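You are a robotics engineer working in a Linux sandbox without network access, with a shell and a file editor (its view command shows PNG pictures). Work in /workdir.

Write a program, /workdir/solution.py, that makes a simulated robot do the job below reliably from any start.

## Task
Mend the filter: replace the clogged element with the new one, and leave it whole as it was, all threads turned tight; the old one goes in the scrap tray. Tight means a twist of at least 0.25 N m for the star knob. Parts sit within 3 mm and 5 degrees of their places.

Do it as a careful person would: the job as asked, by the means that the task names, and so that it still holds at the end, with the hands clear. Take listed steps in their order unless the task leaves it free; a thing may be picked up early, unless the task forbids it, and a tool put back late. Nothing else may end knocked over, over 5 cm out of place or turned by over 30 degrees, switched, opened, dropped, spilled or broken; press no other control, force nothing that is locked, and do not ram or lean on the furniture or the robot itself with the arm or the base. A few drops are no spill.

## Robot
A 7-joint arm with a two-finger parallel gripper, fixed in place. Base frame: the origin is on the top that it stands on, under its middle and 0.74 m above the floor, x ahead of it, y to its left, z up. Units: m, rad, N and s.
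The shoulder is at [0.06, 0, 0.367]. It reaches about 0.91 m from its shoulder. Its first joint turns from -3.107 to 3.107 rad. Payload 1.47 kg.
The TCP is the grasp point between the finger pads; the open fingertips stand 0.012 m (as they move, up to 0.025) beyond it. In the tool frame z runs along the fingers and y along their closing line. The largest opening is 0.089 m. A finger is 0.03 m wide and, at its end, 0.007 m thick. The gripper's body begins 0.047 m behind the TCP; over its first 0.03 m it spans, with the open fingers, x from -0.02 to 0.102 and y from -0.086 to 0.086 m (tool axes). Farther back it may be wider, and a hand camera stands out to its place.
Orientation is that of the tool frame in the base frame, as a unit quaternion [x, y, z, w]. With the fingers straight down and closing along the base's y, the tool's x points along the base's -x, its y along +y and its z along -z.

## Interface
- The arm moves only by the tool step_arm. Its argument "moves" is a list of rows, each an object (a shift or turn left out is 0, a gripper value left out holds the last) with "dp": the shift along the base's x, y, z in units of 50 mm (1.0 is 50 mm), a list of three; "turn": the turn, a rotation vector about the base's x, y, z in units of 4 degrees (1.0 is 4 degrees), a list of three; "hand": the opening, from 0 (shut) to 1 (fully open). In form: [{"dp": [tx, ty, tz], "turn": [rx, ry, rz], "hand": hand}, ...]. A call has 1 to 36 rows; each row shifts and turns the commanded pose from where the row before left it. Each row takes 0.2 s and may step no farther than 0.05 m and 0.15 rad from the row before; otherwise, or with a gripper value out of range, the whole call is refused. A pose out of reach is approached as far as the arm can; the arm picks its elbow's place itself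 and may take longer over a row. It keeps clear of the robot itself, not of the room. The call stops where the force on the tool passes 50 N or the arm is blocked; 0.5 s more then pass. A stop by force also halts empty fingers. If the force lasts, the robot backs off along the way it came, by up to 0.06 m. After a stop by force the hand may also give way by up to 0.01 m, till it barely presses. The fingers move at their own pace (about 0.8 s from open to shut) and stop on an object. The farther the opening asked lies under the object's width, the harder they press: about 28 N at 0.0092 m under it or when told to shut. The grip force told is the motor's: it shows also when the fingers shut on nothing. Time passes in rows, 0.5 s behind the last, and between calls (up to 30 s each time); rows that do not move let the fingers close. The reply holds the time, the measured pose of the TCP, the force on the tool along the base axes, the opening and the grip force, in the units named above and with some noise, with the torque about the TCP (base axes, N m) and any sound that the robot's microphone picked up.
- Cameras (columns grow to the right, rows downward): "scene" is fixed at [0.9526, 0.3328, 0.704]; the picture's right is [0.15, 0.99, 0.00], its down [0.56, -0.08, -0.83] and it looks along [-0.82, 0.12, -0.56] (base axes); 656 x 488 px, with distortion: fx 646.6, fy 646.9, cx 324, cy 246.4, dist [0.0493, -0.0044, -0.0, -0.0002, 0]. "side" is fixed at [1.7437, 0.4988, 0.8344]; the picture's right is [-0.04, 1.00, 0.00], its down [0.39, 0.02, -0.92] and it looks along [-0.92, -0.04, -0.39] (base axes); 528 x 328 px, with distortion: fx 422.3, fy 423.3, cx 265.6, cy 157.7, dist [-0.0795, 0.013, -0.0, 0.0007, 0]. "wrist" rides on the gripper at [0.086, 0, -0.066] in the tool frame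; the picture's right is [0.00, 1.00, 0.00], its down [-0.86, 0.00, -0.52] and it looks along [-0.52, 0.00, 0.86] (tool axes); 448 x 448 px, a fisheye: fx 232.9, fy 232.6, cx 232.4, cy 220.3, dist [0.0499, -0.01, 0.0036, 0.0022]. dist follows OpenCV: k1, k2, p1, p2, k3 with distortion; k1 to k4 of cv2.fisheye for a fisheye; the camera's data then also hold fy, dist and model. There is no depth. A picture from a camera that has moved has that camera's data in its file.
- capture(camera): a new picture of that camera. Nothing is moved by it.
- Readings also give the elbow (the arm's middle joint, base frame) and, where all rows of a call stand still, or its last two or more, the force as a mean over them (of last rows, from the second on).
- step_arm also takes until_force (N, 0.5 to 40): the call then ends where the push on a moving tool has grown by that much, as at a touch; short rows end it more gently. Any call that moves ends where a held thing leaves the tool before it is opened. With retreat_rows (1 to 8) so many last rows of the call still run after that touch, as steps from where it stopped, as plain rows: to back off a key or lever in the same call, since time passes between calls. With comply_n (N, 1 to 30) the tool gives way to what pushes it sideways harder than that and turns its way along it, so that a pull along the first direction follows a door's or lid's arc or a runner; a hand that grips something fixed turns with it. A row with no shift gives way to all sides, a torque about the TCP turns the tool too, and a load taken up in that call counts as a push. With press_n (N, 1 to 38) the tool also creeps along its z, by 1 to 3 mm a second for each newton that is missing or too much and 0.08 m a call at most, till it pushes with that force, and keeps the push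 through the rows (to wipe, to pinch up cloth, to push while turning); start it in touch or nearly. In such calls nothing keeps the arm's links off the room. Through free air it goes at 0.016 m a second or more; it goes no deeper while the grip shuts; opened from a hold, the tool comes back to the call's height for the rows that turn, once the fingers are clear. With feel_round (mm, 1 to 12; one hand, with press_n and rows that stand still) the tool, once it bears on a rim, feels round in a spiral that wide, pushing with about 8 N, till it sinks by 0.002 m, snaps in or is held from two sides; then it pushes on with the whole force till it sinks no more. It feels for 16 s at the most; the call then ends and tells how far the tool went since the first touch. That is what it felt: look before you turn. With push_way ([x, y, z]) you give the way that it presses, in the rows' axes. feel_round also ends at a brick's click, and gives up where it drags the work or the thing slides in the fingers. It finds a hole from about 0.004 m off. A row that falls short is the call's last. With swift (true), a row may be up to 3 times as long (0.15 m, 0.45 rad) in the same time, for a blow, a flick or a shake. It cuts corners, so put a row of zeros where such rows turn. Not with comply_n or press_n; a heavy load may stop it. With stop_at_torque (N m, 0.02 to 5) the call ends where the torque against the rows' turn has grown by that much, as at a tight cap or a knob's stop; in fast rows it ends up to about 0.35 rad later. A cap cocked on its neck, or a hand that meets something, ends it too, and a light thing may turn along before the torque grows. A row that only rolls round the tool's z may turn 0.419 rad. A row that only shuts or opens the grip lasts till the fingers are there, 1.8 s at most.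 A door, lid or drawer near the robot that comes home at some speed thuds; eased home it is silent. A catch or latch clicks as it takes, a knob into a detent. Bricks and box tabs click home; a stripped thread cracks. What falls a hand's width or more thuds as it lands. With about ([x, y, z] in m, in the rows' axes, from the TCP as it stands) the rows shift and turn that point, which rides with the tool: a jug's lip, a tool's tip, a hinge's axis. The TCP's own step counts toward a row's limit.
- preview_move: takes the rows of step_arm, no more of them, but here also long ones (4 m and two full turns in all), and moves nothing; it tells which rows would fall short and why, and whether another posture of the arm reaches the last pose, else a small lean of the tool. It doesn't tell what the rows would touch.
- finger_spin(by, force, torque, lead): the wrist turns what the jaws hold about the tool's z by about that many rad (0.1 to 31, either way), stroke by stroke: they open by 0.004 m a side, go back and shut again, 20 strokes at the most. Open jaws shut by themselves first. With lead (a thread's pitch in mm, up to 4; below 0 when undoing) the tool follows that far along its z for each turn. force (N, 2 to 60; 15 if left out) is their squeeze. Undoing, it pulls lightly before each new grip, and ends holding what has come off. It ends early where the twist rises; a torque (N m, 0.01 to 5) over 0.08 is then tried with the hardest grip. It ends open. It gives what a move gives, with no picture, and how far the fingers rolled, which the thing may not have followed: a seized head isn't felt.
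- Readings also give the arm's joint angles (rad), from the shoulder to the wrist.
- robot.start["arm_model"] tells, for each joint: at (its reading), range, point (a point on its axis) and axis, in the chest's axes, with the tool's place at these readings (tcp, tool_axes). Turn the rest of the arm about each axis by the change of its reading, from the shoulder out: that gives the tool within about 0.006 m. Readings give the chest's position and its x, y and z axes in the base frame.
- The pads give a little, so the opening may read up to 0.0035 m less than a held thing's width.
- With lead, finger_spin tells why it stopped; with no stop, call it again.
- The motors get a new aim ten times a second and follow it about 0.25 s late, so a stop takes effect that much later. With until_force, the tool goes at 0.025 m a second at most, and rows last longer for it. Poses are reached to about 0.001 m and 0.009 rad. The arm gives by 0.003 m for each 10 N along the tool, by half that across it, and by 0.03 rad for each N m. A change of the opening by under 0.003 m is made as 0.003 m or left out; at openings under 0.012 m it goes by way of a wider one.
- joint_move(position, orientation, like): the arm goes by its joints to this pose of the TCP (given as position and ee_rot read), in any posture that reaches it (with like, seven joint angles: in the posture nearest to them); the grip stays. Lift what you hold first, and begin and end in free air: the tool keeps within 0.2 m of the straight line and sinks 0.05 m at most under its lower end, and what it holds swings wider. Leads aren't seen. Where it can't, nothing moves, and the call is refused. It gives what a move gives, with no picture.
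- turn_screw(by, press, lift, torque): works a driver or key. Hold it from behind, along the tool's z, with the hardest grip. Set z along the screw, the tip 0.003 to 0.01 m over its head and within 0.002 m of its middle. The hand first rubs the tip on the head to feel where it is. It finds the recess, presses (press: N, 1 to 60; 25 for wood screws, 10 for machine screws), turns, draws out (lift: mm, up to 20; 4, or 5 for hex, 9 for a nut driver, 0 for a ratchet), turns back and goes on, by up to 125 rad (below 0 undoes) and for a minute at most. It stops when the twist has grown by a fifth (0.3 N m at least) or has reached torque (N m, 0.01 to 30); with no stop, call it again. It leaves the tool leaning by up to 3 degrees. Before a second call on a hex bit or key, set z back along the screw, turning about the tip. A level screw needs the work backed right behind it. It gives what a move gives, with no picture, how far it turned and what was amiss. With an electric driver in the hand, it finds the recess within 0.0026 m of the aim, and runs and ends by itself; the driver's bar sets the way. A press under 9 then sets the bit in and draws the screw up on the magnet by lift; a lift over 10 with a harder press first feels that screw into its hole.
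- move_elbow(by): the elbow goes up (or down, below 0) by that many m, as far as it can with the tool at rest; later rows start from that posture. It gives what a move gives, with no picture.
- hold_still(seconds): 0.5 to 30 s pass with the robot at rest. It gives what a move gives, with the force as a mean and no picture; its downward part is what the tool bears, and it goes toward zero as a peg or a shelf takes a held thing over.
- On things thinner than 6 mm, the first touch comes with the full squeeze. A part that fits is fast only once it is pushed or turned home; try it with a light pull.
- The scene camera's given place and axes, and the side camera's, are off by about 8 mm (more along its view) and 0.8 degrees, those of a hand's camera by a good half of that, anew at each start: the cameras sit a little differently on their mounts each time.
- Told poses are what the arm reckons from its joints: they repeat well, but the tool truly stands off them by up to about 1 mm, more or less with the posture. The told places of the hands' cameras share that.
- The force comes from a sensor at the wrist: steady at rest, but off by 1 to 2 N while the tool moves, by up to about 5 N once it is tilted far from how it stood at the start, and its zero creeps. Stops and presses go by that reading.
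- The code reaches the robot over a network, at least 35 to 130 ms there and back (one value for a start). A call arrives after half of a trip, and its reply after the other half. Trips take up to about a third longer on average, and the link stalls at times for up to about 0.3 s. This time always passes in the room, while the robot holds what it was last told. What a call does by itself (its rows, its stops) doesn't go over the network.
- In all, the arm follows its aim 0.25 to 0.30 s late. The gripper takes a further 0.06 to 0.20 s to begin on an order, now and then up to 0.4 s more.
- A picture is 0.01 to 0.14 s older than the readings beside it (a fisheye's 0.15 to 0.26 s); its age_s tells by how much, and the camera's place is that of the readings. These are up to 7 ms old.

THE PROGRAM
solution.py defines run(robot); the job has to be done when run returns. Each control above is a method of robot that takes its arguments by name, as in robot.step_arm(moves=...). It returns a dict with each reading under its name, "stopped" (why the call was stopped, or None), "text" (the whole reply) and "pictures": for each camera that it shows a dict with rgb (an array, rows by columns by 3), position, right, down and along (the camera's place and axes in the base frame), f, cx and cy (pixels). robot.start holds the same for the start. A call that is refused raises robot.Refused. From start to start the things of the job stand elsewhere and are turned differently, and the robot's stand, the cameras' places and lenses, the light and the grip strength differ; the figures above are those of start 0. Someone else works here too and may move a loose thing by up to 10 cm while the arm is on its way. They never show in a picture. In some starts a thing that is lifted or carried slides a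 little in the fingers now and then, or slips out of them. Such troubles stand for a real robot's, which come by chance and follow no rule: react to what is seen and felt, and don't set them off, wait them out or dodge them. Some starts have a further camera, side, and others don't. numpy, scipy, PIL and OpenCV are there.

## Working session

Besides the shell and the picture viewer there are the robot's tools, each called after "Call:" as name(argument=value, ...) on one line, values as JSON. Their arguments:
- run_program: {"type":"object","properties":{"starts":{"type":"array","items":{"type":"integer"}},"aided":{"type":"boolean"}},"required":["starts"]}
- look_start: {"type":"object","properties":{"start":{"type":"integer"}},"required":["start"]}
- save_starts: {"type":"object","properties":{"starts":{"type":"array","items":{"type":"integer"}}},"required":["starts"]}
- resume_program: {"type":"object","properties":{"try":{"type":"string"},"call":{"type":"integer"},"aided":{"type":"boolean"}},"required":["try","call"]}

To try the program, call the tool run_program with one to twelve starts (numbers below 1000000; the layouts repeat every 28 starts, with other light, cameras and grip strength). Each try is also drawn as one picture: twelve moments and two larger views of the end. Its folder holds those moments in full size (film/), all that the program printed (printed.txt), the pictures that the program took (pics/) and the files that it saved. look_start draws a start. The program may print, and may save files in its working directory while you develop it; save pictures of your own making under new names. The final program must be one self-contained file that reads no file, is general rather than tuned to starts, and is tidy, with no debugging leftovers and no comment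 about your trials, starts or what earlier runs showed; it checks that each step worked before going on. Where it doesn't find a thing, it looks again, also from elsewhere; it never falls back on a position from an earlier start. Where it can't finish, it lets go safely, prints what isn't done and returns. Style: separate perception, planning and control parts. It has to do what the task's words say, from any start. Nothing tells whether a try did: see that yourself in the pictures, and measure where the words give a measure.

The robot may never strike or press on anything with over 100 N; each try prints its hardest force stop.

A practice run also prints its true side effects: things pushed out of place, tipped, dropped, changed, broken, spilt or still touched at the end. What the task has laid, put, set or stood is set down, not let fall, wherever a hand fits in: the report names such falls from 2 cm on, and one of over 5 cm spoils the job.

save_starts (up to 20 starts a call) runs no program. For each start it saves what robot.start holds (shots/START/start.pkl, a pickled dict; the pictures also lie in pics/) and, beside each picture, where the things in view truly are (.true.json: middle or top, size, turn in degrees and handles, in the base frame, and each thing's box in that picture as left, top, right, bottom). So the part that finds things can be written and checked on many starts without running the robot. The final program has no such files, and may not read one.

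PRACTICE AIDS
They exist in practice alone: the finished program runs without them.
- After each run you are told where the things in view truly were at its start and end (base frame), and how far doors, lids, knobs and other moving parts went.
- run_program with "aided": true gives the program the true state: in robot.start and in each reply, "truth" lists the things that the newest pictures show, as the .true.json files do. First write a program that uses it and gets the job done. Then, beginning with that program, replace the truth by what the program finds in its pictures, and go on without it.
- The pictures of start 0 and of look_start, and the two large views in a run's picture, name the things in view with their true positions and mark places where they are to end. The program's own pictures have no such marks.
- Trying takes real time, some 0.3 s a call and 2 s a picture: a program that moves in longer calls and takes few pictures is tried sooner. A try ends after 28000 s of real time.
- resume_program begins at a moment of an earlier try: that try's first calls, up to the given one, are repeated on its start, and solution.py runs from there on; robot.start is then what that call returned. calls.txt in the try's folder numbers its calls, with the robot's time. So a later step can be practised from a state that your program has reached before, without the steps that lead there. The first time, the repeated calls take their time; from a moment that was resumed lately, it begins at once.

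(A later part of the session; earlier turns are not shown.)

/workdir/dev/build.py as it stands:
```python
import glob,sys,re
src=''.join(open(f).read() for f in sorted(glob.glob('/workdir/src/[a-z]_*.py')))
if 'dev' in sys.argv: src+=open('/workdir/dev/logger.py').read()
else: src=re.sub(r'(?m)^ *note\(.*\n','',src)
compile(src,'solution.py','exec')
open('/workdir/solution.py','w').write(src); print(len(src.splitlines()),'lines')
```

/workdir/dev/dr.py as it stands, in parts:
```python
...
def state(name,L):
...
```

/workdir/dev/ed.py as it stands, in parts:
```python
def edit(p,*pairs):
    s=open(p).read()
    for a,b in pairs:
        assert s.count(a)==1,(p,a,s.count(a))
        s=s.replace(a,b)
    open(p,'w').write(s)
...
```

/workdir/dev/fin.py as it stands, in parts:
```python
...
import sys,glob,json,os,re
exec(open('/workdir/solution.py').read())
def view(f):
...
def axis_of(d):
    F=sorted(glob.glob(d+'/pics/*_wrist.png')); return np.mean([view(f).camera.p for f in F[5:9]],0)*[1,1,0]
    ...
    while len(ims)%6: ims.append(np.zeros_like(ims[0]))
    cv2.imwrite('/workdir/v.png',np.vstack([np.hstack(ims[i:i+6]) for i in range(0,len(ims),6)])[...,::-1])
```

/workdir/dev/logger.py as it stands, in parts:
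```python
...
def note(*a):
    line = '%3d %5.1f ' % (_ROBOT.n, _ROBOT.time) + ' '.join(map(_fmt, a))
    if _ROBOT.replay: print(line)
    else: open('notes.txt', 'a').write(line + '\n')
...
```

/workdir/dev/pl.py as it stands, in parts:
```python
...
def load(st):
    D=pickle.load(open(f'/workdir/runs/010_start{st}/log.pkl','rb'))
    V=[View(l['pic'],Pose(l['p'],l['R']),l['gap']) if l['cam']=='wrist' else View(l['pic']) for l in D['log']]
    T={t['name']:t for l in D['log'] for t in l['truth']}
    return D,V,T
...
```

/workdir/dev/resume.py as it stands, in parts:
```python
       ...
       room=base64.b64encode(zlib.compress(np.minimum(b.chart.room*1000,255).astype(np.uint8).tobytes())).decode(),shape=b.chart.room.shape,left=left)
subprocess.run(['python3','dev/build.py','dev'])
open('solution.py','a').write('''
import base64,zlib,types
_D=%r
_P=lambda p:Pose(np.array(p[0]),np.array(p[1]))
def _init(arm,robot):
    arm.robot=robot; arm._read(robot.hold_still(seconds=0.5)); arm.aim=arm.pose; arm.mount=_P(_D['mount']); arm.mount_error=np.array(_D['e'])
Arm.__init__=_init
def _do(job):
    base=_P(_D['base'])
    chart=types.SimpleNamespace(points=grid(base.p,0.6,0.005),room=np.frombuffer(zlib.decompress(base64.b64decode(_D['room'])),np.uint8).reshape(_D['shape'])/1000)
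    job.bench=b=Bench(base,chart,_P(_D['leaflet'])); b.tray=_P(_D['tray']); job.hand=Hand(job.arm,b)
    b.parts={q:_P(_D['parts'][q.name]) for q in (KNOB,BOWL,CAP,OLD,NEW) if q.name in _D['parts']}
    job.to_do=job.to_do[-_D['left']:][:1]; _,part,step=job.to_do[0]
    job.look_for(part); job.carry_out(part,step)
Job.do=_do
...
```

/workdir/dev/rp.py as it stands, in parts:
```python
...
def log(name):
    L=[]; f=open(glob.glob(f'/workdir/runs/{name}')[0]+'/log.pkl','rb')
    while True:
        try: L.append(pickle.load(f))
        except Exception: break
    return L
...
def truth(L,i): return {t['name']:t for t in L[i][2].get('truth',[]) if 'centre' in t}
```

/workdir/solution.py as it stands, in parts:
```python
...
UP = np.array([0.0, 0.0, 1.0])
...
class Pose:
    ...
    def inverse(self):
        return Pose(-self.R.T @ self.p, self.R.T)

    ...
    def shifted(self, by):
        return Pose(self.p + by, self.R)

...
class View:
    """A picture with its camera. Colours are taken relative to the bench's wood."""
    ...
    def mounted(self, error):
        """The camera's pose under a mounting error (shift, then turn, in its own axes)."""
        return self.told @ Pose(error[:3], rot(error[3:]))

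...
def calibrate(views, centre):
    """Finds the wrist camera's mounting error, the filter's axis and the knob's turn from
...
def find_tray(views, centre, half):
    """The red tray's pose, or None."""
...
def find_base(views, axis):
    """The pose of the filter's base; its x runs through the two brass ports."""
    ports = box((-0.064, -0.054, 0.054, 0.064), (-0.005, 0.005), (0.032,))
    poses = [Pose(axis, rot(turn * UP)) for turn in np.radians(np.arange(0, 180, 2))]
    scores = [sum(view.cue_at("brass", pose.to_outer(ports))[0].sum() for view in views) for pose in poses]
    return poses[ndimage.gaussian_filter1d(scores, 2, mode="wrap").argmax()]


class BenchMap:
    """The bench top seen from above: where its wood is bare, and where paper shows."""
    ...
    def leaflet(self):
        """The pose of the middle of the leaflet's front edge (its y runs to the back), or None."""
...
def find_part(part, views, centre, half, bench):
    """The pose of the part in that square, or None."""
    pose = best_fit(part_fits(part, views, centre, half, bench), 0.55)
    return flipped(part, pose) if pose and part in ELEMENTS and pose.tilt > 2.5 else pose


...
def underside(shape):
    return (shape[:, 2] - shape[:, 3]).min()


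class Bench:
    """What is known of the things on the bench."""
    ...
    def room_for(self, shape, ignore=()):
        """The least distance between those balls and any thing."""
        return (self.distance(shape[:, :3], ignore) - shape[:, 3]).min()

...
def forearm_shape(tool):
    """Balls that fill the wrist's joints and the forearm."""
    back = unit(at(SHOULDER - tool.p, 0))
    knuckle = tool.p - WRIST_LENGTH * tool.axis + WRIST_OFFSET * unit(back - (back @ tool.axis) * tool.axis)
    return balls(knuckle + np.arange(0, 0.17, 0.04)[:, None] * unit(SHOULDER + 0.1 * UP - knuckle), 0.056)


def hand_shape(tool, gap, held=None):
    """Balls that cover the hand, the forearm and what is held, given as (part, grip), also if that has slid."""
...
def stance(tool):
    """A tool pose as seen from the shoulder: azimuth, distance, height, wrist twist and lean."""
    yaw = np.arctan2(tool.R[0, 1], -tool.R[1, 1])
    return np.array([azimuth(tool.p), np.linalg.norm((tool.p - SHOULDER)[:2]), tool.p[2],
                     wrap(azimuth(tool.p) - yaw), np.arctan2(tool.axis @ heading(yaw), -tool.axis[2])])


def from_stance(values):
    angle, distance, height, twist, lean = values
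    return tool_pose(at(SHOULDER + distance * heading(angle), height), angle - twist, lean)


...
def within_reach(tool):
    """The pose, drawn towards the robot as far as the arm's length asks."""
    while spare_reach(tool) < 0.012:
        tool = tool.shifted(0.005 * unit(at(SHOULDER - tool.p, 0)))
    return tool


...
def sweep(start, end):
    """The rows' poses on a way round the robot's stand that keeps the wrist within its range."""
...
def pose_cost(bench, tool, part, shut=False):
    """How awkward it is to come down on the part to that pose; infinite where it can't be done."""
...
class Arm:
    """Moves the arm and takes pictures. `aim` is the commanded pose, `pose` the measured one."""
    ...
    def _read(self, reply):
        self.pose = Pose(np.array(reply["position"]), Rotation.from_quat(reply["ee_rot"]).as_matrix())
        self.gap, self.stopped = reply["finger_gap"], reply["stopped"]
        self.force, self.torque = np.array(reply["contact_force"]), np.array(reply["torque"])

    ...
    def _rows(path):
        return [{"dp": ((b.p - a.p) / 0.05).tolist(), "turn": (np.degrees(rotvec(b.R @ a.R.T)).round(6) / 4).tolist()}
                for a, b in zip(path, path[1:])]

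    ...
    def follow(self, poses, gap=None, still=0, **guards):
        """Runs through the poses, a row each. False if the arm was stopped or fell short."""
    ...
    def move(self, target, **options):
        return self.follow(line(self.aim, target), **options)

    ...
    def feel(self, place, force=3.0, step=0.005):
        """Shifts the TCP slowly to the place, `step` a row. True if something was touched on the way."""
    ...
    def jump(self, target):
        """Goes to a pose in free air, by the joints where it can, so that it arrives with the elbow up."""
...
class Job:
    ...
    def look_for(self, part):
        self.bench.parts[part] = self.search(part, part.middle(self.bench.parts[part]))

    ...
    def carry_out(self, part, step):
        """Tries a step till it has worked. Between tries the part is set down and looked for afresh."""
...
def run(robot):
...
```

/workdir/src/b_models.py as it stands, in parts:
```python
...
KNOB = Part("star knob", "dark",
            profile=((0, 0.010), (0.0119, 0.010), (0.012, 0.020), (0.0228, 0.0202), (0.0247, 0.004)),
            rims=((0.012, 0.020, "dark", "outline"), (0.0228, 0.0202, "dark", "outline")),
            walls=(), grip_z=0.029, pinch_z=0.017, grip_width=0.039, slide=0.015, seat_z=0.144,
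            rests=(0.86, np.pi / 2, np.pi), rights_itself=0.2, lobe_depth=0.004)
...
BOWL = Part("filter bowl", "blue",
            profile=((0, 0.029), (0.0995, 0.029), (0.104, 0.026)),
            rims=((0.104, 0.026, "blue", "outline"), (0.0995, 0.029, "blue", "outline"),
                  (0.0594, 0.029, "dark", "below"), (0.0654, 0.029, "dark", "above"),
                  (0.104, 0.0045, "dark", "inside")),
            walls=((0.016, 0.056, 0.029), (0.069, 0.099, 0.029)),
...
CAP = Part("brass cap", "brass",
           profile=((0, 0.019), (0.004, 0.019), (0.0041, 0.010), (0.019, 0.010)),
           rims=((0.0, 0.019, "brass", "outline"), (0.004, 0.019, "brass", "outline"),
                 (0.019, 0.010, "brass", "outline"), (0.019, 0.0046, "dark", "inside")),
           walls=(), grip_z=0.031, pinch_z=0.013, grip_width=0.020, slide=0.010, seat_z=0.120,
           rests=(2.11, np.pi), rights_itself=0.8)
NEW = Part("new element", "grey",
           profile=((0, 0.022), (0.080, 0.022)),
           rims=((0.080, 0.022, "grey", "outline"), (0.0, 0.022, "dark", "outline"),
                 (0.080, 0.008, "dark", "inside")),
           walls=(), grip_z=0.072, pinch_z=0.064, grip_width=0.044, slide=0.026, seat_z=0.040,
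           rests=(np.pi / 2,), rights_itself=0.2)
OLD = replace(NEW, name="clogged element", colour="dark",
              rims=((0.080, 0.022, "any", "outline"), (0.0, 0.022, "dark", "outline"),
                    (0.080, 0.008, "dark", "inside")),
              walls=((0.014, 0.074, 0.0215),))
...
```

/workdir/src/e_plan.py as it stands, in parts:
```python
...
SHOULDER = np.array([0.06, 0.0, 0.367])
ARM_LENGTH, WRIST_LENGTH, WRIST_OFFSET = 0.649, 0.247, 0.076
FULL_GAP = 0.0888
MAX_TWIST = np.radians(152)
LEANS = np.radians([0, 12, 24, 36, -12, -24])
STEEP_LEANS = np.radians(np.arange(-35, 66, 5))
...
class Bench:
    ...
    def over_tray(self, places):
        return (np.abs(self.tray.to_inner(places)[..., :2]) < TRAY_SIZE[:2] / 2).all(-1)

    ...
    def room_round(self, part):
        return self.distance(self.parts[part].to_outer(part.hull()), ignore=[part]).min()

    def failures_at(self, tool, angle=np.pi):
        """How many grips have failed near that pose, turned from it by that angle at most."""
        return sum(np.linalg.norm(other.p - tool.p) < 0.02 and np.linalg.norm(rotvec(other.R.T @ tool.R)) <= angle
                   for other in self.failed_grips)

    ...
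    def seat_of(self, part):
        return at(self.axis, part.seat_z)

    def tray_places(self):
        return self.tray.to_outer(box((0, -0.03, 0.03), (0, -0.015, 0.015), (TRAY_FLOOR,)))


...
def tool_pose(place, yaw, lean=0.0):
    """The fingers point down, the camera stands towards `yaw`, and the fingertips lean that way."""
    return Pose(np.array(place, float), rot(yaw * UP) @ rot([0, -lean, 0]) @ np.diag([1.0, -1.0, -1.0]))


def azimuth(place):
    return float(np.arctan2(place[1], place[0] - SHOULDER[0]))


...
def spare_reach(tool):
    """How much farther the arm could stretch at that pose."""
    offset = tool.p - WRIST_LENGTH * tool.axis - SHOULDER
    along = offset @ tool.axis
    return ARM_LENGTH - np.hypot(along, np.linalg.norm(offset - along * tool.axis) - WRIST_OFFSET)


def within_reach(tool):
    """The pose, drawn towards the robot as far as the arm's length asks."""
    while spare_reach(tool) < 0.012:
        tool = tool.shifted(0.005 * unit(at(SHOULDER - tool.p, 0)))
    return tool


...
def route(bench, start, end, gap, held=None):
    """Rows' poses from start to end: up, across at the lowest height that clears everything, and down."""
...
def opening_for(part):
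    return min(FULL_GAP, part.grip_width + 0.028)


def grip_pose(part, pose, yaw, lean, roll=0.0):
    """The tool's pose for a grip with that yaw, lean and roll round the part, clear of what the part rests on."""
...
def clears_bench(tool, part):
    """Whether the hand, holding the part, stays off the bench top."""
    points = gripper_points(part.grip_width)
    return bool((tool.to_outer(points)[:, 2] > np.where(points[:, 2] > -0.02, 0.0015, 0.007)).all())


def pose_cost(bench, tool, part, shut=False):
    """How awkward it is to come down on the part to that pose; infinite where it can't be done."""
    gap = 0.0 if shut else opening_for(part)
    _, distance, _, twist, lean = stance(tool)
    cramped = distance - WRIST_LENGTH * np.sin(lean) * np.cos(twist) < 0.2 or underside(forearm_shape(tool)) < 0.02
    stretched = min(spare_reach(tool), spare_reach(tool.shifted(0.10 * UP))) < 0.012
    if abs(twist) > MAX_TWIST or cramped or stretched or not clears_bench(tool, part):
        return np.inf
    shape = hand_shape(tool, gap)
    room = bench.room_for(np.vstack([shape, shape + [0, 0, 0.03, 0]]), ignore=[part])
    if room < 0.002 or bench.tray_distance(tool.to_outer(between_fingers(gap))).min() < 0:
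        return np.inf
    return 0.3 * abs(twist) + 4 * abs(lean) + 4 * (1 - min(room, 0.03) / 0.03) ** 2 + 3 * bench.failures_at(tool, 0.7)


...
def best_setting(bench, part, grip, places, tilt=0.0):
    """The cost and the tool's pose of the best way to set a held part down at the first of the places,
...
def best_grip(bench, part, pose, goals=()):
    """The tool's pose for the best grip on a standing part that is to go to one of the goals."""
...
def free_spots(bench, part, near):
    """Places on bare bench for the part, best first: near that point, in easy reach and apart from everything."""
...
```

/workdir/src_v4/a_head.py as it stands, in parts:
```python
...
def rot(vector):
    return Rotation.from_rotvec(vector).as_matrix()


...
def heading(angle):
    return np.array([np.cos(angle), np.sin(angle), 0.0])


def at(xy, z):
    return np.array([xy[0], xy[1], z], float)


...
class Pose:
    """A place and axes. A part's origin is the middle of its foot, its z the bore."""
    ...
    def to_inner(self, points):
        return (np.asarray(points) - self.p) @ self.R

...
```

```bash
cd /workdir; sed -n 125,134p runs/042_start220/calls.txt | tr '\n' ';'; for d in runs/042_*; do echo "$d $(grep joint_move $d/calls.txt | awk '{printf "%s ",$1}')"; done | awk 'NF!=3'; python3 - <<'E'
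import sys; sys.argv=['x']
exec(open('/workdir/dev/fin.py').read())
F=sorted(glob.glob('/workdir/runs/042_start220/pics/*_wrist.png')); print([os.path.basename(f)[:3] for f in F[12:]])
row=[]
for f in F[16:21]:
    im=cv2.resize(cv2.imread(f),(224,224),interpolation=cv2.INTER_AREA); cv2.putText(im,os.path.basename(f)[:3],(3,14),0,0.5,(0,255,255),1); row.append(im)
cv2.imwrite('/workdir/v.png',np.hstack(row))
for r in (0.80,0.82,0.842,0.85,0.86):
    pose=Pose(at(SHOULDER+r*heading(-0.48),0))
    print(r,[(l,round(1e3*spare_reach(grip_pose(NEW,pose,-0.48,np.radians(l))))) for l in (24,36,45,54,63)])
E
```

```text
125 218.4 s step_arm;126 218.5 s capture;127 226.2 s step_arm;128 226.3 s capture;129 228.3 s step_arm;130 228.3 s capture;131 233.6 s step_arm;132 235.8 s joint_move;133 237.1 s step_arm;134 237.1 s capture;runs/042_start214 2 124 193 
runs/042_start220 2 118 132 143 154 
runs/042_start223 2 118 168 
['139', '149', '151', '153', '155', '158', '160', '164', '167', '169', '171', '177', '179', '181', '183', '189', '191', '193', '195']
0.8 [(24, 14), (36, 44), (45, 56), (54, 60), (63, 53)]
0.82 [(24, -6), (36, 24), (45, 37), (54, 41), (63, 35)]
0.842 [(24, -27), (36, 3), (45, 16), (54, 20), (63, 15)]
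0.85 [(24, -35), (36, -5), (45, 8), (54, 13), (63, 8)]
0.86 [(24, -45), (36, -15), (45, -1), (54, 3), (63, -1)]
```

View /workdir/v.png

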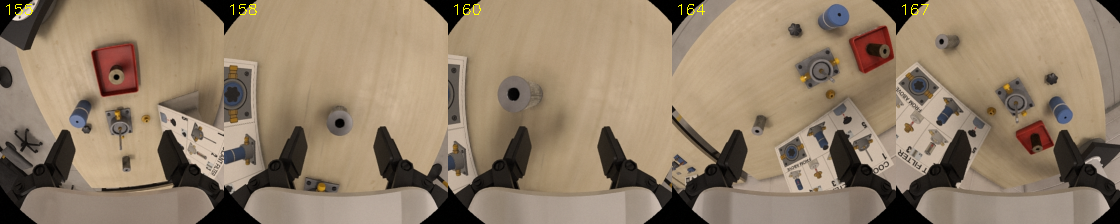

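```bash
cd /workdir && python3 - <<'E'
exec(open('/workdir/dev/ed.py').read())
edit('src/e_plan.py',('LEANS = np.radians([0, 12, 24, 36, -12, -24])','LEANS = np.radians([0, 12, 24, 36, 45, 54, -12, -24])'),
('''    stretched = min(spare_reach(tool), spare_reach(tool.shifted(0.10 * UP))) < 0.012
    if abs(twist) > MAX_TWIST or cramped or stretched or not clears_bench(tool, part):
''','''    spare = min(spare_reach(tool), spare_reach(tool.shifted(0.10 * UP)))
    if abs(twist) > MAX_TWIST or cramped or spare < 0.002 or not clears_bench(tool, part):
'''),
('''    return 0.3 * abs(twist) + 4 * abs(lean) + 4 * (1 - min(room, 0.03) / 0.03) ** 2 + 3 * bench.failures_at(tool, 0.7)
''','''    risk = 4 * (1 - min(room, 0.03) / 0.03) ** 2 + 3 * bench.failures_at(tool, 0.7) + 20 * (spare < EASY_SPARE)
    return 0.3 * abs(twist) + 4 * abs(lean) + risk
'''),
('''    while spare_reach(tool) < 0.012:''','''    while spare_reach(tool) < EASY_SPARE:'''),
('''FULL_GAP = 0.0888
''','''EASY_SPARE = 0.012      # how far short of its full stretch the arm stays, where it can
FULL_GAP = 0.0888
'''))
E
cat > dev/resume2.py <<'E'
# resume2.py RUN LEFT 'parts dict' : like resume.py, for a run without a log; does all the steps that are left
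import sys; A=sys.argv; sys.argv=['x']
exec(open('/workdir/dev/fin.py').read())
import base64,zlib,subprocess
d='/workdir/runs/'+A[1]; F=sorted(glob.glob(d+'/pics/*_wrist.png'))
def wview(f):
    p=json.load(open(f[:-4]+'.json')); p['rgb']=cv2.imread(f)[...,::-1]
    return View(p,Pose(np.array([0.086,0,-0.066]),np.array([[0,1,0],[-0.857,0,-0.515],[-0.515,0,0.857]]).T),FULL_GAP)
V=[wview(f) for f in F[1:9]]; e,k,sh=calibrate(V,axis_of(d)); ch=BenchMap(V[:4],k.p); print(k.p,sh)
pp=lambda p:(p.p.tolist(),p.R.tolist())
D=dict(e=e.tolist(),base=pp(find_base(V[:4],at(k.p,0))),leaflet=pp(ch.leaflet()),tray=pp(find_tray(V[:4],k.p,0.5)),parts={n:pp(Pose(np.array(p,float))) for n,p in eval(A[3]).items()},
       room=base64.b64encode(zlib.compress(np.minimum(ch.room*1000,255).astype(np.uint8).tobytes())).decode(),shape=ch.room.shape,left=int(A[2]))
subprocess.run(['python3','dev/build.py','dev'])
t=open('dev/resume.py').read().split("write('''")[1].split("'''%D")[0]
t=t.replace("arm.mount=_P(_D['mount'])","arm.mount=arm.pose.inverse()@View(robot.capture(camera='wrist')['pictures']['wrist']).told")
t=t.replace("[:1]; _,part,step=job.to_do[0]","").replace("job.look_for(part); job.carry_out(part,step)","job.look_for(job.to_do[0][1])\n    while job.to_do: job.carry_out(*job.to_do[0][1:]); job.to_do.pop(0)")
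open('solution.py','a').write(t%D)
E
python3 dev/build.py; python3 dev/resume2.py 042_start220 4 "{'new element':(0.808,-0.387,0),'brass cap':(0.631,-0.147,0),'filter bowl':(0.391,-0.246,0),'star knob':(0.451,-0.336,0),'clogged element':(0.414,-0.059,0.004)}"
```

```text
1711 lines
1773 lines
[ 0.55216199 -0.22591194  0.144     ] 0.756969696969697
```

Call:
resume_program(try="runs/042_start220", call=133, aided=true)

```text
start 220: the program ran to its end; ended at 483 s after 123 calls; force stops 0; side effects: none; picture: runs/043_start220/film.png
truly, at the start (base frame, m): new element middle [0.736, -0.413, 0.04], turned -78.0 degrees; filter bowl middle [0.552, -0.226, 0.092], turned -45.0 degrees; star knob middle [0.552, -0.226, 0.156], turned -45.0 degrees; scrap tray top [0.41, -0.057, 0.004], turned -45.0 degrees
truly, at the end (base frame, m): new element middle [0.552, -0.226, 0.08], turned -73.0 degrees; filter bowl middle [0.552, -0.227, 0.092], turned -45.0 degrees; star knob middle [0.552, -0.226, 0.156], turned -73.0 degrees; clogged element middle [0.414, -0.059, 0.044], turned -30.0 degrees; scrap tray top [0.41, -0.057, 0.004], turned -45.0 degrees; scrap tray middle [0.41, -0.057, 0.018], turned -45.0 degrees; coolant filter leaflet middle [0.847, -0.104, 0.133], turned -34.0 degrees
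The star knob bears a twist of 0.53 N m.
The filter is mended.
```

```bash
cd /workdir && head -14 runs/043_start220/notes.txt | cut -c1-130
```

```text
 12 247.7 SEARCH new element [0.8094 -0.3870 0.0400] 0.000
 14 263.1 look new element [-0.0626 0.3911 0.0000] [0.00 45.00]
 16 265.2 look new element [-0.8887 0.2294 0.0000] [0.00 45.00]
 23 283.9 seat new element -0.001 [0.2507 0.1702 -0.5042] [-0.00 45.01]
 28 294.0 probe new element 1.200
 31 297.8 look brass cap [0.61 1.24 0.00] [-15.00 0.00]
 33 300.1 look brass cap [0.0159 -0.2818 0.0000] [-15.00 0.00]
 40 313.8 seat brass cap -0.000 [0.4105 0.1236 -0.1762] [-0.0015 0.2280]
 45 321.7 probe brass cap 1.100
 48 326.0 look filter bowl [0.9004 -0.1731 0.0000] [0.0000 0.0000]
 50 328.3 look filter bowl [-0.5416 0.1129 -0.0000] [0.0000 0.0000]
 57 346.6 seat filter bowl 0.000 [0.2287 -0.7964 0.1449] [0.0056 -0.0360]
 62 354.6 probe filter bowl 1.100
 65 358.6 look star knob [0.7896 -0.0262 0.0000] [4.33 0.00]
```

```bash
cd /workdir && cat runs/03[14]_*/notes.txt runs/040_*/notes.txt runs/029_*/notes.txt | awk '/ probe /{print $NF}' | python3 -c "
import sys,numpy as np
v=np.array([float(x) for x in sys.stdin.read().split() if x!='None']); print(len(v),np.percentile(v,[0,1,10,50,90,99,100]).round(2))"
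cat > dev/mc.py <<'E'
# random moves of the loose parts: is there a grip and a way?
exec(open('/workdir/dev/dr.py').read())
half=int(sys.argv[1]); rng=np.random.default_rng(half); n=bad=0
for d in sorted(glob.glob('/workdir/runs/031_*')+glob.glob('/workdir/runs/040_*')+glob.glob('/workdir/runs/034_start17[2-5]'))[half::2]:
    name=os.path.basename(d); L=log(name); e,b=state(name,L); T={}
    for i in range(25): T.update(truth(L,i))
    b.parts={p:Pose(b.seat_of(p)) for p in (OLD,CAP,BOWL,KNOB)}; b.parts[NEW]=Pose(at(T['new element']['centre'],0))
    for p in (KNOB,BOWL,CAP):
        del b.parts[p]; b.parts[p]=Pose(next(free_spots(b,p,b.axis)))
    b.parts[OLD]=Pose(b.tray_places()[0]); start=tool_pose(at(b.axis,0.22),azimuth(b.axis))
    for p in (NEW,CAP,BOWL,KNOB):
        home=b.parts[p]; k=0
        while k<8:
            pose=Pose(home.p+rng.uniform(0.06,0.10)*heading(rng.uniform(0,6.283)),rot(rng.uniform(0,6.28)*UP)); b.parts[p]=pose
            if b.room_round(p)<0.004 or b.over_tray(pose.p): continue
            k+=1; n+=1
            try:
                tool=best_grip(b,p,pose); route(b,start,tool.shifted(0.10*UP),opening_for(p))
                route(b,tool,tool.shifted(0.045*UP),opening_for(p))
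                grip=tool.inverse()@pose; spot=next(free_spots(b,p,b.axis)); del b.parts[p]
                c,t2=best_setting(b,p,grip,[spot]); route(b,tool,t2.shifted(0.1*UP),p.grip_width,(p,grip))
            except Trouble as t:
                b.parts[p]=pose; bad+=1; lf=b.leaflet.to_inner(pose.p)
                print(name[-3:],p.name,'r%.2f'%np.linalg.norm((pose.p-SHOULDER)[:2]),'room %.3f'%b.room_round(p),'leaflet %.2f %.2f'%tuple(lf[:2]),'filter %.2f'%np.linalg.norm(pose.p-b.axis),str(t)[:24],flush=True)
        b.parts[p]=Pose(b.seat_of(p))
print(bad,'of',n)
E
(timeout 560 python3 dev/mc.py 0 > /tmp/mc0.txt 2>&1 & timeout 560 python3 dev/mc.py 1 > /tmp/mc1.txt 2>&1; wait); cat /tmp/mc0.txt /tmp/mc1.txt | tail -50
```

```text
145 [-0.6  -0.56 -0.1   0.2   0.5   0.9   1.  ]
164 new element r0.88 room 0.196 leaflet 0.16 -0.22 filter 0.35 the hand finds no room t
164 new element r0.86 room 0.255 leaflet 0.15 -0.29 filter 0.35 the hand finds no room t
164 new element r0.87 room 0.214 leaflet 0.15 -0.24 filter 0.34 the hand finds no room t
192 new element r0.87 room 0.212 leaflet 0.16 -0.23 filter 0.35 the hand finds no room t
4 of 448
187 brass cap r0.52 room 0.006 leaflet -0.14 -0.17 filter 0.11 the hand finds no room t
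1 of 448
```

```bash
cd /workdir && python3 dev/build.py && awk 'length>120{print FILENAME": "FNR": "length}' solution.py; grep -c "note(\|truth\|open(\|pickle\|base64" solution.py; rm -rf src_v5; cp -r src src_v5; md5sum solution.py
```

```text
1711 lines
0
573e308a4e76b6d599a037f22c6553a0  solution.py
```

Call:
run_program(starts=[224,225,226,227,228,229,230,231,232,233,234,248])

```text
start 224: the program ran to its end; ended at 491 s after 239 calls; force stops 0; side effects: none; picture: runs/044_start224/film.png
truly, at the start (base frame, m): new element middle [0.395, 0.638, 0.04], turned 67.0 degrees; filter bowl middle [0.297, 0.552, 0.092], turned 45.0 degrees; star knob middle [0.297, 0.552, 0.156], turned 45.0 degrees; scrap tray top [0.127, 0.41, 0.004], turned 45.0 degrees; scrap tray middle [0.127, 0.41, 0.018], turned 45.0 degrees
truly, at the end (base frame, m): new element middle [0.297, 0.552, 0.08], turned 71.0 degrees; filter bowl middle [0.297, 0.551, 0.092], turned 45.0 degrees; star knob middle [0.297, 0.552, 0.156], turned 20.0 degrees; clogged element middle [0.128, 0.414, 0.044], turned 89.0 degrees; scrap tray top [0.127, 0.41, 0.004], turned 45.0 degrees; scrap tray middle [0.127, 0.41, 0.018], turned 45.0 degrees; coolant filter leaflet middle [0.015, 0.674, 0.133], turned 27.0 degrees
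The star knob bears a twist of 0.51 N m.
The filter is mended.

start 225: the program ran to its end; ended at 497 s after 247 calls; force stops 0; side effects: none; picture: runs/044_start225/film.png
truly, at the start (base frame, m): new element middle [0.177, -0.686, 0.04], turned -46.0 degrees; filter bowl middle [0.23, -0.55, 0.092], turned -90.0 degrees; star knob middle [0.23, -0.55, 0.156], turned -90.0 degrees; scrap tray top [0.25, -0.33, 0.004], turned -90.0 degrees
truly, at the end (base frame, m): new element middle [0.23, -0.55, 0.08], turned -39.0 degrees; filter bowl middle [0.23, -0.551, 0.092], turned -89.0 degrees; star knob middle [0.23, -0.55, 0.156], turned -121.0 degrees; clogged element middle [0.25, -0.335, 0.044], turned -78.0 degrees; scrap tray top [0.25, -0.33, 0.004], turned -90.0 degrees; scrap tray middle [0.25, -0.33, 0.018], turned -90.0 degrees; coolant filter leaflet middle [0.603, -0.427, 0.133], turned -97.0 degrees
The star knob bears a twist of 0.58 N m.
The filter is mended.

start 226: the program ran to its end; ended at 474 s after 245 calls; force stops 0; side effects: none; picture: runs/044_start226/film.png
truly, at the start (base frame, m): new element middle [0.311, -0.602, 0.04], turned 130.0 degrees; filter bowl middle [0.18, -0.6, 0.092], turned -90.0 degrees; star knob middle [0.18, -0.6, 0.156], turned -90.0 degrees; scrap tray top [0.2, -0.38, 0.004], turned -90.0 degrees
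truly, at the end (base frame, m): new element middle [0.18, -0.599, 0.08], turned 118.0 degrees; filter bowl middle [0.18, -0.599, 0.092], turned -90.0 degrees; star knob middle [0.18, -0.6, 0.156], turned -127.0 degrees; clogged element middle [0.201, -0.386, 0.044], turned -81.0 degrees; scrap tray top [0.2, -0.38, 0.004], turned -90.0 degrees; scrap tray middle [0.2, -0.38, 0.018], turned -90.0 degrees; coolant filter leaflet middle [0.538, -0.469, 0.133], turned -79.0 degrees
The star knob bears a twist of 0.63 N m.
The filter is mended.

start 227: the program ran to its end; ended at 460 s after 237 calls; force stops 0; side effects: none; picture: runs/044_start227/film.png
truly, at the start (base frame, m): new element middle [0.642, -0.103, 0.04], turned -79.0 degrees; filter bowl middle [0.6, 0.08, 0.092], turned 0.0 degrees; star knob middle [0.6, 0.08, 0.156], turned 0.0 degrees; scrap tray top [0.38, 0.1, 0.004], turned 0.0 degrees
truly, at the end (base frame, m): new element middle [0.6, 0.08, 0.08], turned -61.0 degrees; filter bowl middle [0.599, 0.08, 0.092], turned -1.0 degrees; star knob middle [0.6, 0.08, 0.156], turned -39.0 degrees; clogged element middle [0.385, 0.101, 0.044], turned 9.0 degrees; scrap tray top [0.38, 0.1, 0.004], turned 0.0 degrees; scrap tray middle [0.38, 0.1, 0.018], turned 0.0 degrees; coolant filter leaflet middle [0.468, 0.404, 0.133], turned 21.0 degrees
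The star knob bears a twist of 0.59 N m.
The filter is mended.

start 228: the program ran to its end; ended at 451 s after 237 calls; force stops 0; side effects: none; picture: runs/044_start228/film.png
truly, at the start (base frame, m): new element middle [0.31, -0.637, 0.04], turned -56.0 degrees; filter bowl middle [0.23, -0.6, 0.092], turned -90.0 degrees; star knob middle [0.23, -0.6, 0.156], turned -90.0 degrees; scrap tray top [0.25, -0.38, 0.004], turned -90.0 degrees; scrap tray middle [0.25, -0.38, 0.018], turned -90.0 degrees
truly, at the end (base frame, m): new element middle [0.23, -0.6, 0.08], turned -77.0 degrees; filter bowl middle [0.23, -0.601, 0.092], turned -90.0 degrees; star knob middle [0.23, -0.6, 0.156], turned -122.0 degrees; clogged element middle [0.25, -0.383, 0.044], turned -79.0 degrees; scrap tray top [0.25, -0.38, 0.004], turned -90.0 degrees; coolant filter leaflet middle [0.471, -0.7, 0.133], turned -95.0 degrees; scrap tray middle [0.25, -0.38, 0.018], turned -90.0 degrees
The star knob bears a twist of 0.62 N m.
The filter is mended.

start 229: the program ran to its end; ended at 448 s after 237 calls; force stops 0; side effects: none; picture: runs/044_start229/film.png
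truly, at the start (base frame, m): new element middle [0.591, -0.337, 0.04], turned 165.0 degrees; filter bowl middle [0.445, -0.262, 0.092], turned -45.0 degrees; star knob middle [0.445, -0.262, 0.156], turned -45.0 degrees; scrap tray top [0.304, -0.092, 0.004], turned -45.0 degrees
truly, at the end (base frame, m): new element middle [0.446, -0.262, 0.08], turned 163.0 degrees; filter bowl middle [0.446, -0.262, 0.092], turned -45.0 degrees; star knob middle [0.445, -0.262, 0.156], turned -88.0 degrees; clogged element middle [0.307, -0.096, 0.044], turned -32.0 degrees; scrap tray top [0.304, -0.092, 0.004], turned -45.0 degrees; scrap tray middle [0.304, -0.092, 0.018], turned -45.0 degrees; coolant filter leaflet middle [0.607, 0.014, 0.133], turned -41.0 degrees
The star knob bears a twist of 0.41 N m.
The filter is mended.

start 230: the program ran to its end; ended at 478 s after 251 calls; force stops 0; side effects: none; picture: runs/044_start230/film.png
truly, at the start (base frame, m): new element middle [0.192, 0.39, 0.04], turned 25.0 degrees; filter bowl middle [0.226, 0.481, 0.092], turned 45.0 degrees; star knob middle [0.226, 0.481, 0.156], turned 45.0 degrees; scrap tray top [0.057, 0.339, 0.004], turned 45.0 degrees; coolant filter leaflet middle [0.003, 0.714, 0.133], turned 39.0 degrees
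truly, at the end (base frame, m): new element middle [0.226, 0.481, 0.08], turned -5.0 degrees; filter bowl middle [0.226, 0.481, 0.092], turned 45.0 degrees; star knob middle [0.226, 0.481, 0.156], turned 23.0 degrees; clogged element middle [0.059, 0.342, 0.044], turned 95.0 degrees; scrap tray top [0.057, 0.339, 0.004], turned 45.0 degrees; scrap tray middle [0.057, 0.339, 0.018], turned 45.0 degrees; coolant filter leaflet middle [0.003, 0.714, 0.133], turned 39.0 degrees
The star knob bears a twist of 0.69 N m.
The filter is mended.

start 231: the program ran to its end; ended at 516 s after 257 calls; force stops 0; side effects: none; picture: runs/044_start231/film.png
truly, at the start (base frame, m): new element middle [0.738, -0.303, 0.04], turned 78.0 degrees; filter bowl middle [0.552, -0.297, 0.092], turned -45.0 degrees; star knob middle [0.552, -0.297, 0.156], turned -45.0 degrees; scrap tray top [0.41, -0.127, 0.004], turned -45.0 degrees
truly, at the end (base frame, m): new element middle [0.551, -0.297, 0.08], turned 73.0 degrees; filter bowl middle [0.551, -0.297, 0.092], turned -49.0 degrees; star knob middle [0.552, -0.297, 0.156], turned 161.0 degrees; clogged element middle [0.415, -0.13, 0.044], turned -34.0 degrees; scrap tray top [0.41, -0.127, 0.004], turned -45.0 degrees; coolant filter leaflet middle [0.808, -0.16, 0.133], turned -45.0 degrees; scrap tray middle [0.41, -0.127, 0.018], turned -45.0 degrees
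The star knob bears a twist of 0.60 N m.
The filter is mended.

start 232: the program ran to its end; ended at 482 s after 251 calls; force stops 0; side effects: none; picture: runs/044_start232/film.png
truly, at the start (base frame, m): new element middle [0.605, 0.391, 0.04], turned 20.0 degrees; filter bowl middle [0.438, 0.41, 0.092], turned 45.0 degrees; star knob middle [0.438, 0.41, 0.156], turned 45.0 degrees; scrap tray top [0.269, 0.269, 0.004], turned 45.0 degrees; scrap tray middle [0.269, 0.269, 0.018], turned 45.0 degrees
truly, at the end (base frame, m): new element middle [0.438, 0.41, 0.08], turned 32.0 degrees; filter bowl middle [0.438, 0.41, 0.092], turned 45.0 degrees; star knob middle [0.438, 0.41, 0.156], turned -32.0 degrees; clogged element middle [0.271, 0.27, 0.044], turned 50.0 degrees; scrap tray top [0.269, 0.269, 0.004], turned 45.0 degrees; coolant filter leaflet middle [0.171, 0.511, 0.133], turned 53.0 degrees; scrap tray middle [0.269, 0.269, 0.018], turned 45.0 degrees
The star knob bears a twist of 0.53 N m.
The filter is mended.

start 233: the program ran to its end; ended at 311 s after 163 calls; force stops 0; side effects: none; picture: runs/044_start233/film.png
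truly, at the start (base frame, m): new element middle [0.278, -0.73, 0.04], turned -46.0 degrees; filter bowl middle [0.23, -0.6, 0.092], turned -90.0 degrees; star knob middle [0.23, -0.6, 0.156], turned -90.0 degrees; scrap tray top [0.25, -0.38, 0.004], turned -90.0 degrees; scrap tray middle [0.25, -0.38, 0.018], turned -90.0 degrees
truly, at the end (base frame, m): new element middle [0.278, -0.829, 0.04], turned -46.0 degrees; brass end cap middle [0.351, -0.529, 0.01], turned -77.0 degrees; filter bowl middle [0.09, -0.469, 0.052], turned -102.0 degrees; star knob middle [0.08, -0.588, 0.012], turned 138.0 degrees; clogged element middle [0.252, -0.383, 0.044], turned -80.0 degrees; scrap tray top [0.25, -0.38, 0.004], turned -90.0 degrees; coolant filter leaflet middle [0.512, -0.667, 0.133], turned -95.0 degrees
Stopped, since the hand finds no room to take the new element. Not done: fit the new element; fit the brass cap; fit the bowl; screw the star knob on tight.

start 234: the program ran to its end; ended at 487 s after 239 calls; force stops 0; side effects: none; picture: runs/044_start234/film.png
truly, at the start (base frame, m): new element middle [0.266, 0.686, 0.04], turned -111.0 degrees; filter bowl middle [0.191, 0.516, 0.092], turned 45.0 degrees; star knob middle [0.191, 0.516, 0.156], turned 45.0 degrees; scrap tray top [0.021, 0.375, 0.004], turned 45.0 degrees
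truly, at the end (base frame, m): new element middle [0.191, 0.517, 0.08], turned -108.0 degrees; filter bowl middle [0.19, 0.515, 0.092], turned 45.0 degrees; star knob middle [0.191, 0.516, 0.156], turned -3.0 degrees; clogged element middle [0.022, 0.378, 0.044], turned 65.0 degrees; scrap tray top [0.021, 0.375, 0.004], turned 45.0 degrees; coolant filter leaflet middle [0.066, 0.705, 0.133], turned 45.0 degrees; scrap tray middle [0.021, 0.375, 0.018], turned 45.0 degrees
The star knob bears a twist of 0.51 N m.
The filter is mended.

start 248: the program ran to its end; ended at 571 s after 278 calls; force stops 0; side effects: none; picture: runs/044_start248/film.png
truly, at the start (base frame, m): new element middle [0.736, -0.413, 0.04], turned -78.0 degrees; filter bowl middle [0.552, -0.226, 0.092], turned -45.0 degrees; star knob middle [0.552, -0.226, 0.156], turned -45.0 degrees; scrap tray top [0.41, -0.057, 0.004], turned -45.0 degrees
truly, at the end (base frame, m): new element middle [0.552, -0.227, 0.08], turned -70.0 degrees; filter bowl middle [0.552, -0.227, 0.092], turned -40.0 degrees; star knob middle [0.552, -0.226, 0.156], turned -75.0 degrees; clogged element middle [0.413, -0.059, 0.044], turned 1.0 degrees; scrap tray top [0.41, -0.057, 0.004], turned -45.0 degrees; scrap tray middle [0.41, -0.057, 0.018], turned -45.0 degrees; coolant filter leaflet middle [0.847, -0.104, 0.133], turned -34.0 degrees
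The star knob bears a twist of 0.51 N m.
The filter is mended.
```

```bash
cd /workdir; cat > /tmp/t.py <<'E'
import sys; sys.argv=['x']
exec(open('/workdir/dev/fin.py').read())
d='/workdir/runs/044_start233'; F=sorted(glob.glob(d+'/pics/*_wrist.png'))
def wview(f,e=np.zeros(6)):
    p=json.load(open(f[:-4]+'.json')); p['rgb']=cv2.imread(f)[...,::-1]
    v=View(p,Pose(np.array([0.086,0,-0.066]),np.array([[0,1,0],[-0.857,0,-0.515],[-0.515,0,0.857]]).T),FULL_GAP); v.camera=v.mounted(e); return v
V=[wview(f) for f in F[1:9]]; e,k,sh=calibrate(V,axis_of(d)); ch=BenchMap(V[:4],k.p); b=Bench(find_base(V[:4],at(k.p,0)),ch,ch.leaflet())
for i in (-12,-8,-4):
    W=[wview(f,e) for f in F[i:][:4]]; pose=find_part(NEW,W,np.array([0.278,-0.829,0]),0.08,b)
    print(pose.p.round(4),'r %.4f'%np.linalg.norm((pose.p-SHOULDER)[:2]),[(l,round(1e3*spare_reach(t:=grip_pose(NEW,pose,azimuth(pose.p),np.radians(l))),1),round(pose_cost(b,t,NEW),1),round(underside(forearm_shape(t)),3),clears_bench(t,NEW),round(b.room_for(hand_shape(t,0.072)),3)) for l in (45,54)])
E
python3 /tmp/t.py; python3 dev/build.py dev >/dev/null; cat >> solution.py <<'E'

def _run(robot):
    arm = Arm.__new__(Arm); arm.robot = robot; arm._read(robot.hold_still(seconds=0.5)); arm.aim = arm.pose
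    az = -1.05
    arm.jump(from_stance([az + 0.5, 0.6, 0.40, 0, 0]))
    az = -0.3
    for lean, z in ((54, 0.08),):
        arm.follow(sweep(arm.aim, from_stance([az, 0.78, 0.36, 0, np.radians(lean)])), still=2)
        for r in (0.83, 0.845, 0.852, 0.857, 0.862, 0.867, 0.875):
            tool = from_stance([az, r, z, 0, np.radians(lean)])
            arm.move(within_reach(tool.shifted(0.035 * UP)), still=1)
            pv = robot.preview_move(moves=arm._rows([arm.aim, tool]))['text'][:40]
            touched = arm.feel(tool.p, 4); arm._read(robot.hold_still(seconds=0.5))
            print(r, 'spare %.1f' % (1e3 * spare_reach(tool)), pv, touched, ((stance(arm.pose) - stance(tool)) * [0, 1e3, 1e3, 57, 57]).round(1)[1:])
E
```

```text
[ 0.2774 -0.8284  0.    ] r 0.8565 [(45, np.float64(2.1), inf, np.float64(0.135), True, np.float64(-0.017)), (54, np.float64(6.6), inf, np.float64(0.096), True, np.float64(-0.038))]
[ 0.2774 -0.8284  0.    ] r 0.8564 [(45, np.float64(2.1), inf, np.float64(0.135), True, np.float64(-0.017)), (54, np.float64(6.6), inf, np.float64(0.096), True, np.float64(-0.038))]
[ 0.2774 -0.8283  0.    ] r 0.8564 [(45, np.float64(2.2), inf, np.float64(0.135), True, np.float64(-0.017)), (54, np.float64(6.7), inf, np.float64(0.096), True, np.float64(-0.038))]
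```

Call:
resume_program(try="runs/044_start233", call=133, aided=true)

```text
start 233: the program ran to its end; ended at 276 s after 31 calls; force stops 8, the hardest at 50 N; side effects: wall front is still touched; picture: runs/045_start233/film.png
truly, at the start (base frame, m): new element middle [0.278, -0.73, 0.04], turned -46.0 degrees; filter bowl middle [0.23, -0.6, 0.092], turned -90.0 degrees; star knob middle [0.23, -0.6, 0.156], turned -90.0 degrees; scrap tray top [0.25, -0.38, 0.004], turned -90.0 degrees; scrap tray middle [0.25, -0.38, 0.018], turned -90.0 degrees
truly, at the end (base frame, m): new element middle [0.278, -0.829, 0.04], turned -46.0 degrees; brass end cap middle [0.351, -0.529, 0.01], turned -77.0 degrees; filter bowl middle [0.09, -0.469, 0.052], turned -102.0 degrees; star knob middle [0.08, -0.588, 0.012], turned 138.0 degrees; clogged element middle [0.252, -0.383, 0.044], turned -80.0 degrees; scrap tray top [0.25, -0.38, 0.004], turned -90.0 degrees
0.83 spare 29.2 every row is in reach True [-113.3  281.9   -0.8  -12. ]
0.845 spare 15.0 every row is in reach True [-126.3  276.2   -1.5   -9.7]
0.852 spare 8.4 every row is in reach True [-132.2  271.1   -2.3   -8.1]
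0.857 spare 3.6 every row is in reach True [-135.9  265.8   -2.8   -7. ]
0.862 spare -1.1 would fall short: row 1 (row 1: the arm  True [-139.2  260.9   -3.1   -6.3]
0.867 spare -5.9 would fall short: row 1 (row 1: the arm  True [-141.4  254.3   -3.6   -4.1]
0.875 spare -13.5 would fall short: row 1 (row 1: the arm  True [-146.8  248.1   -4.    -2.2]
```

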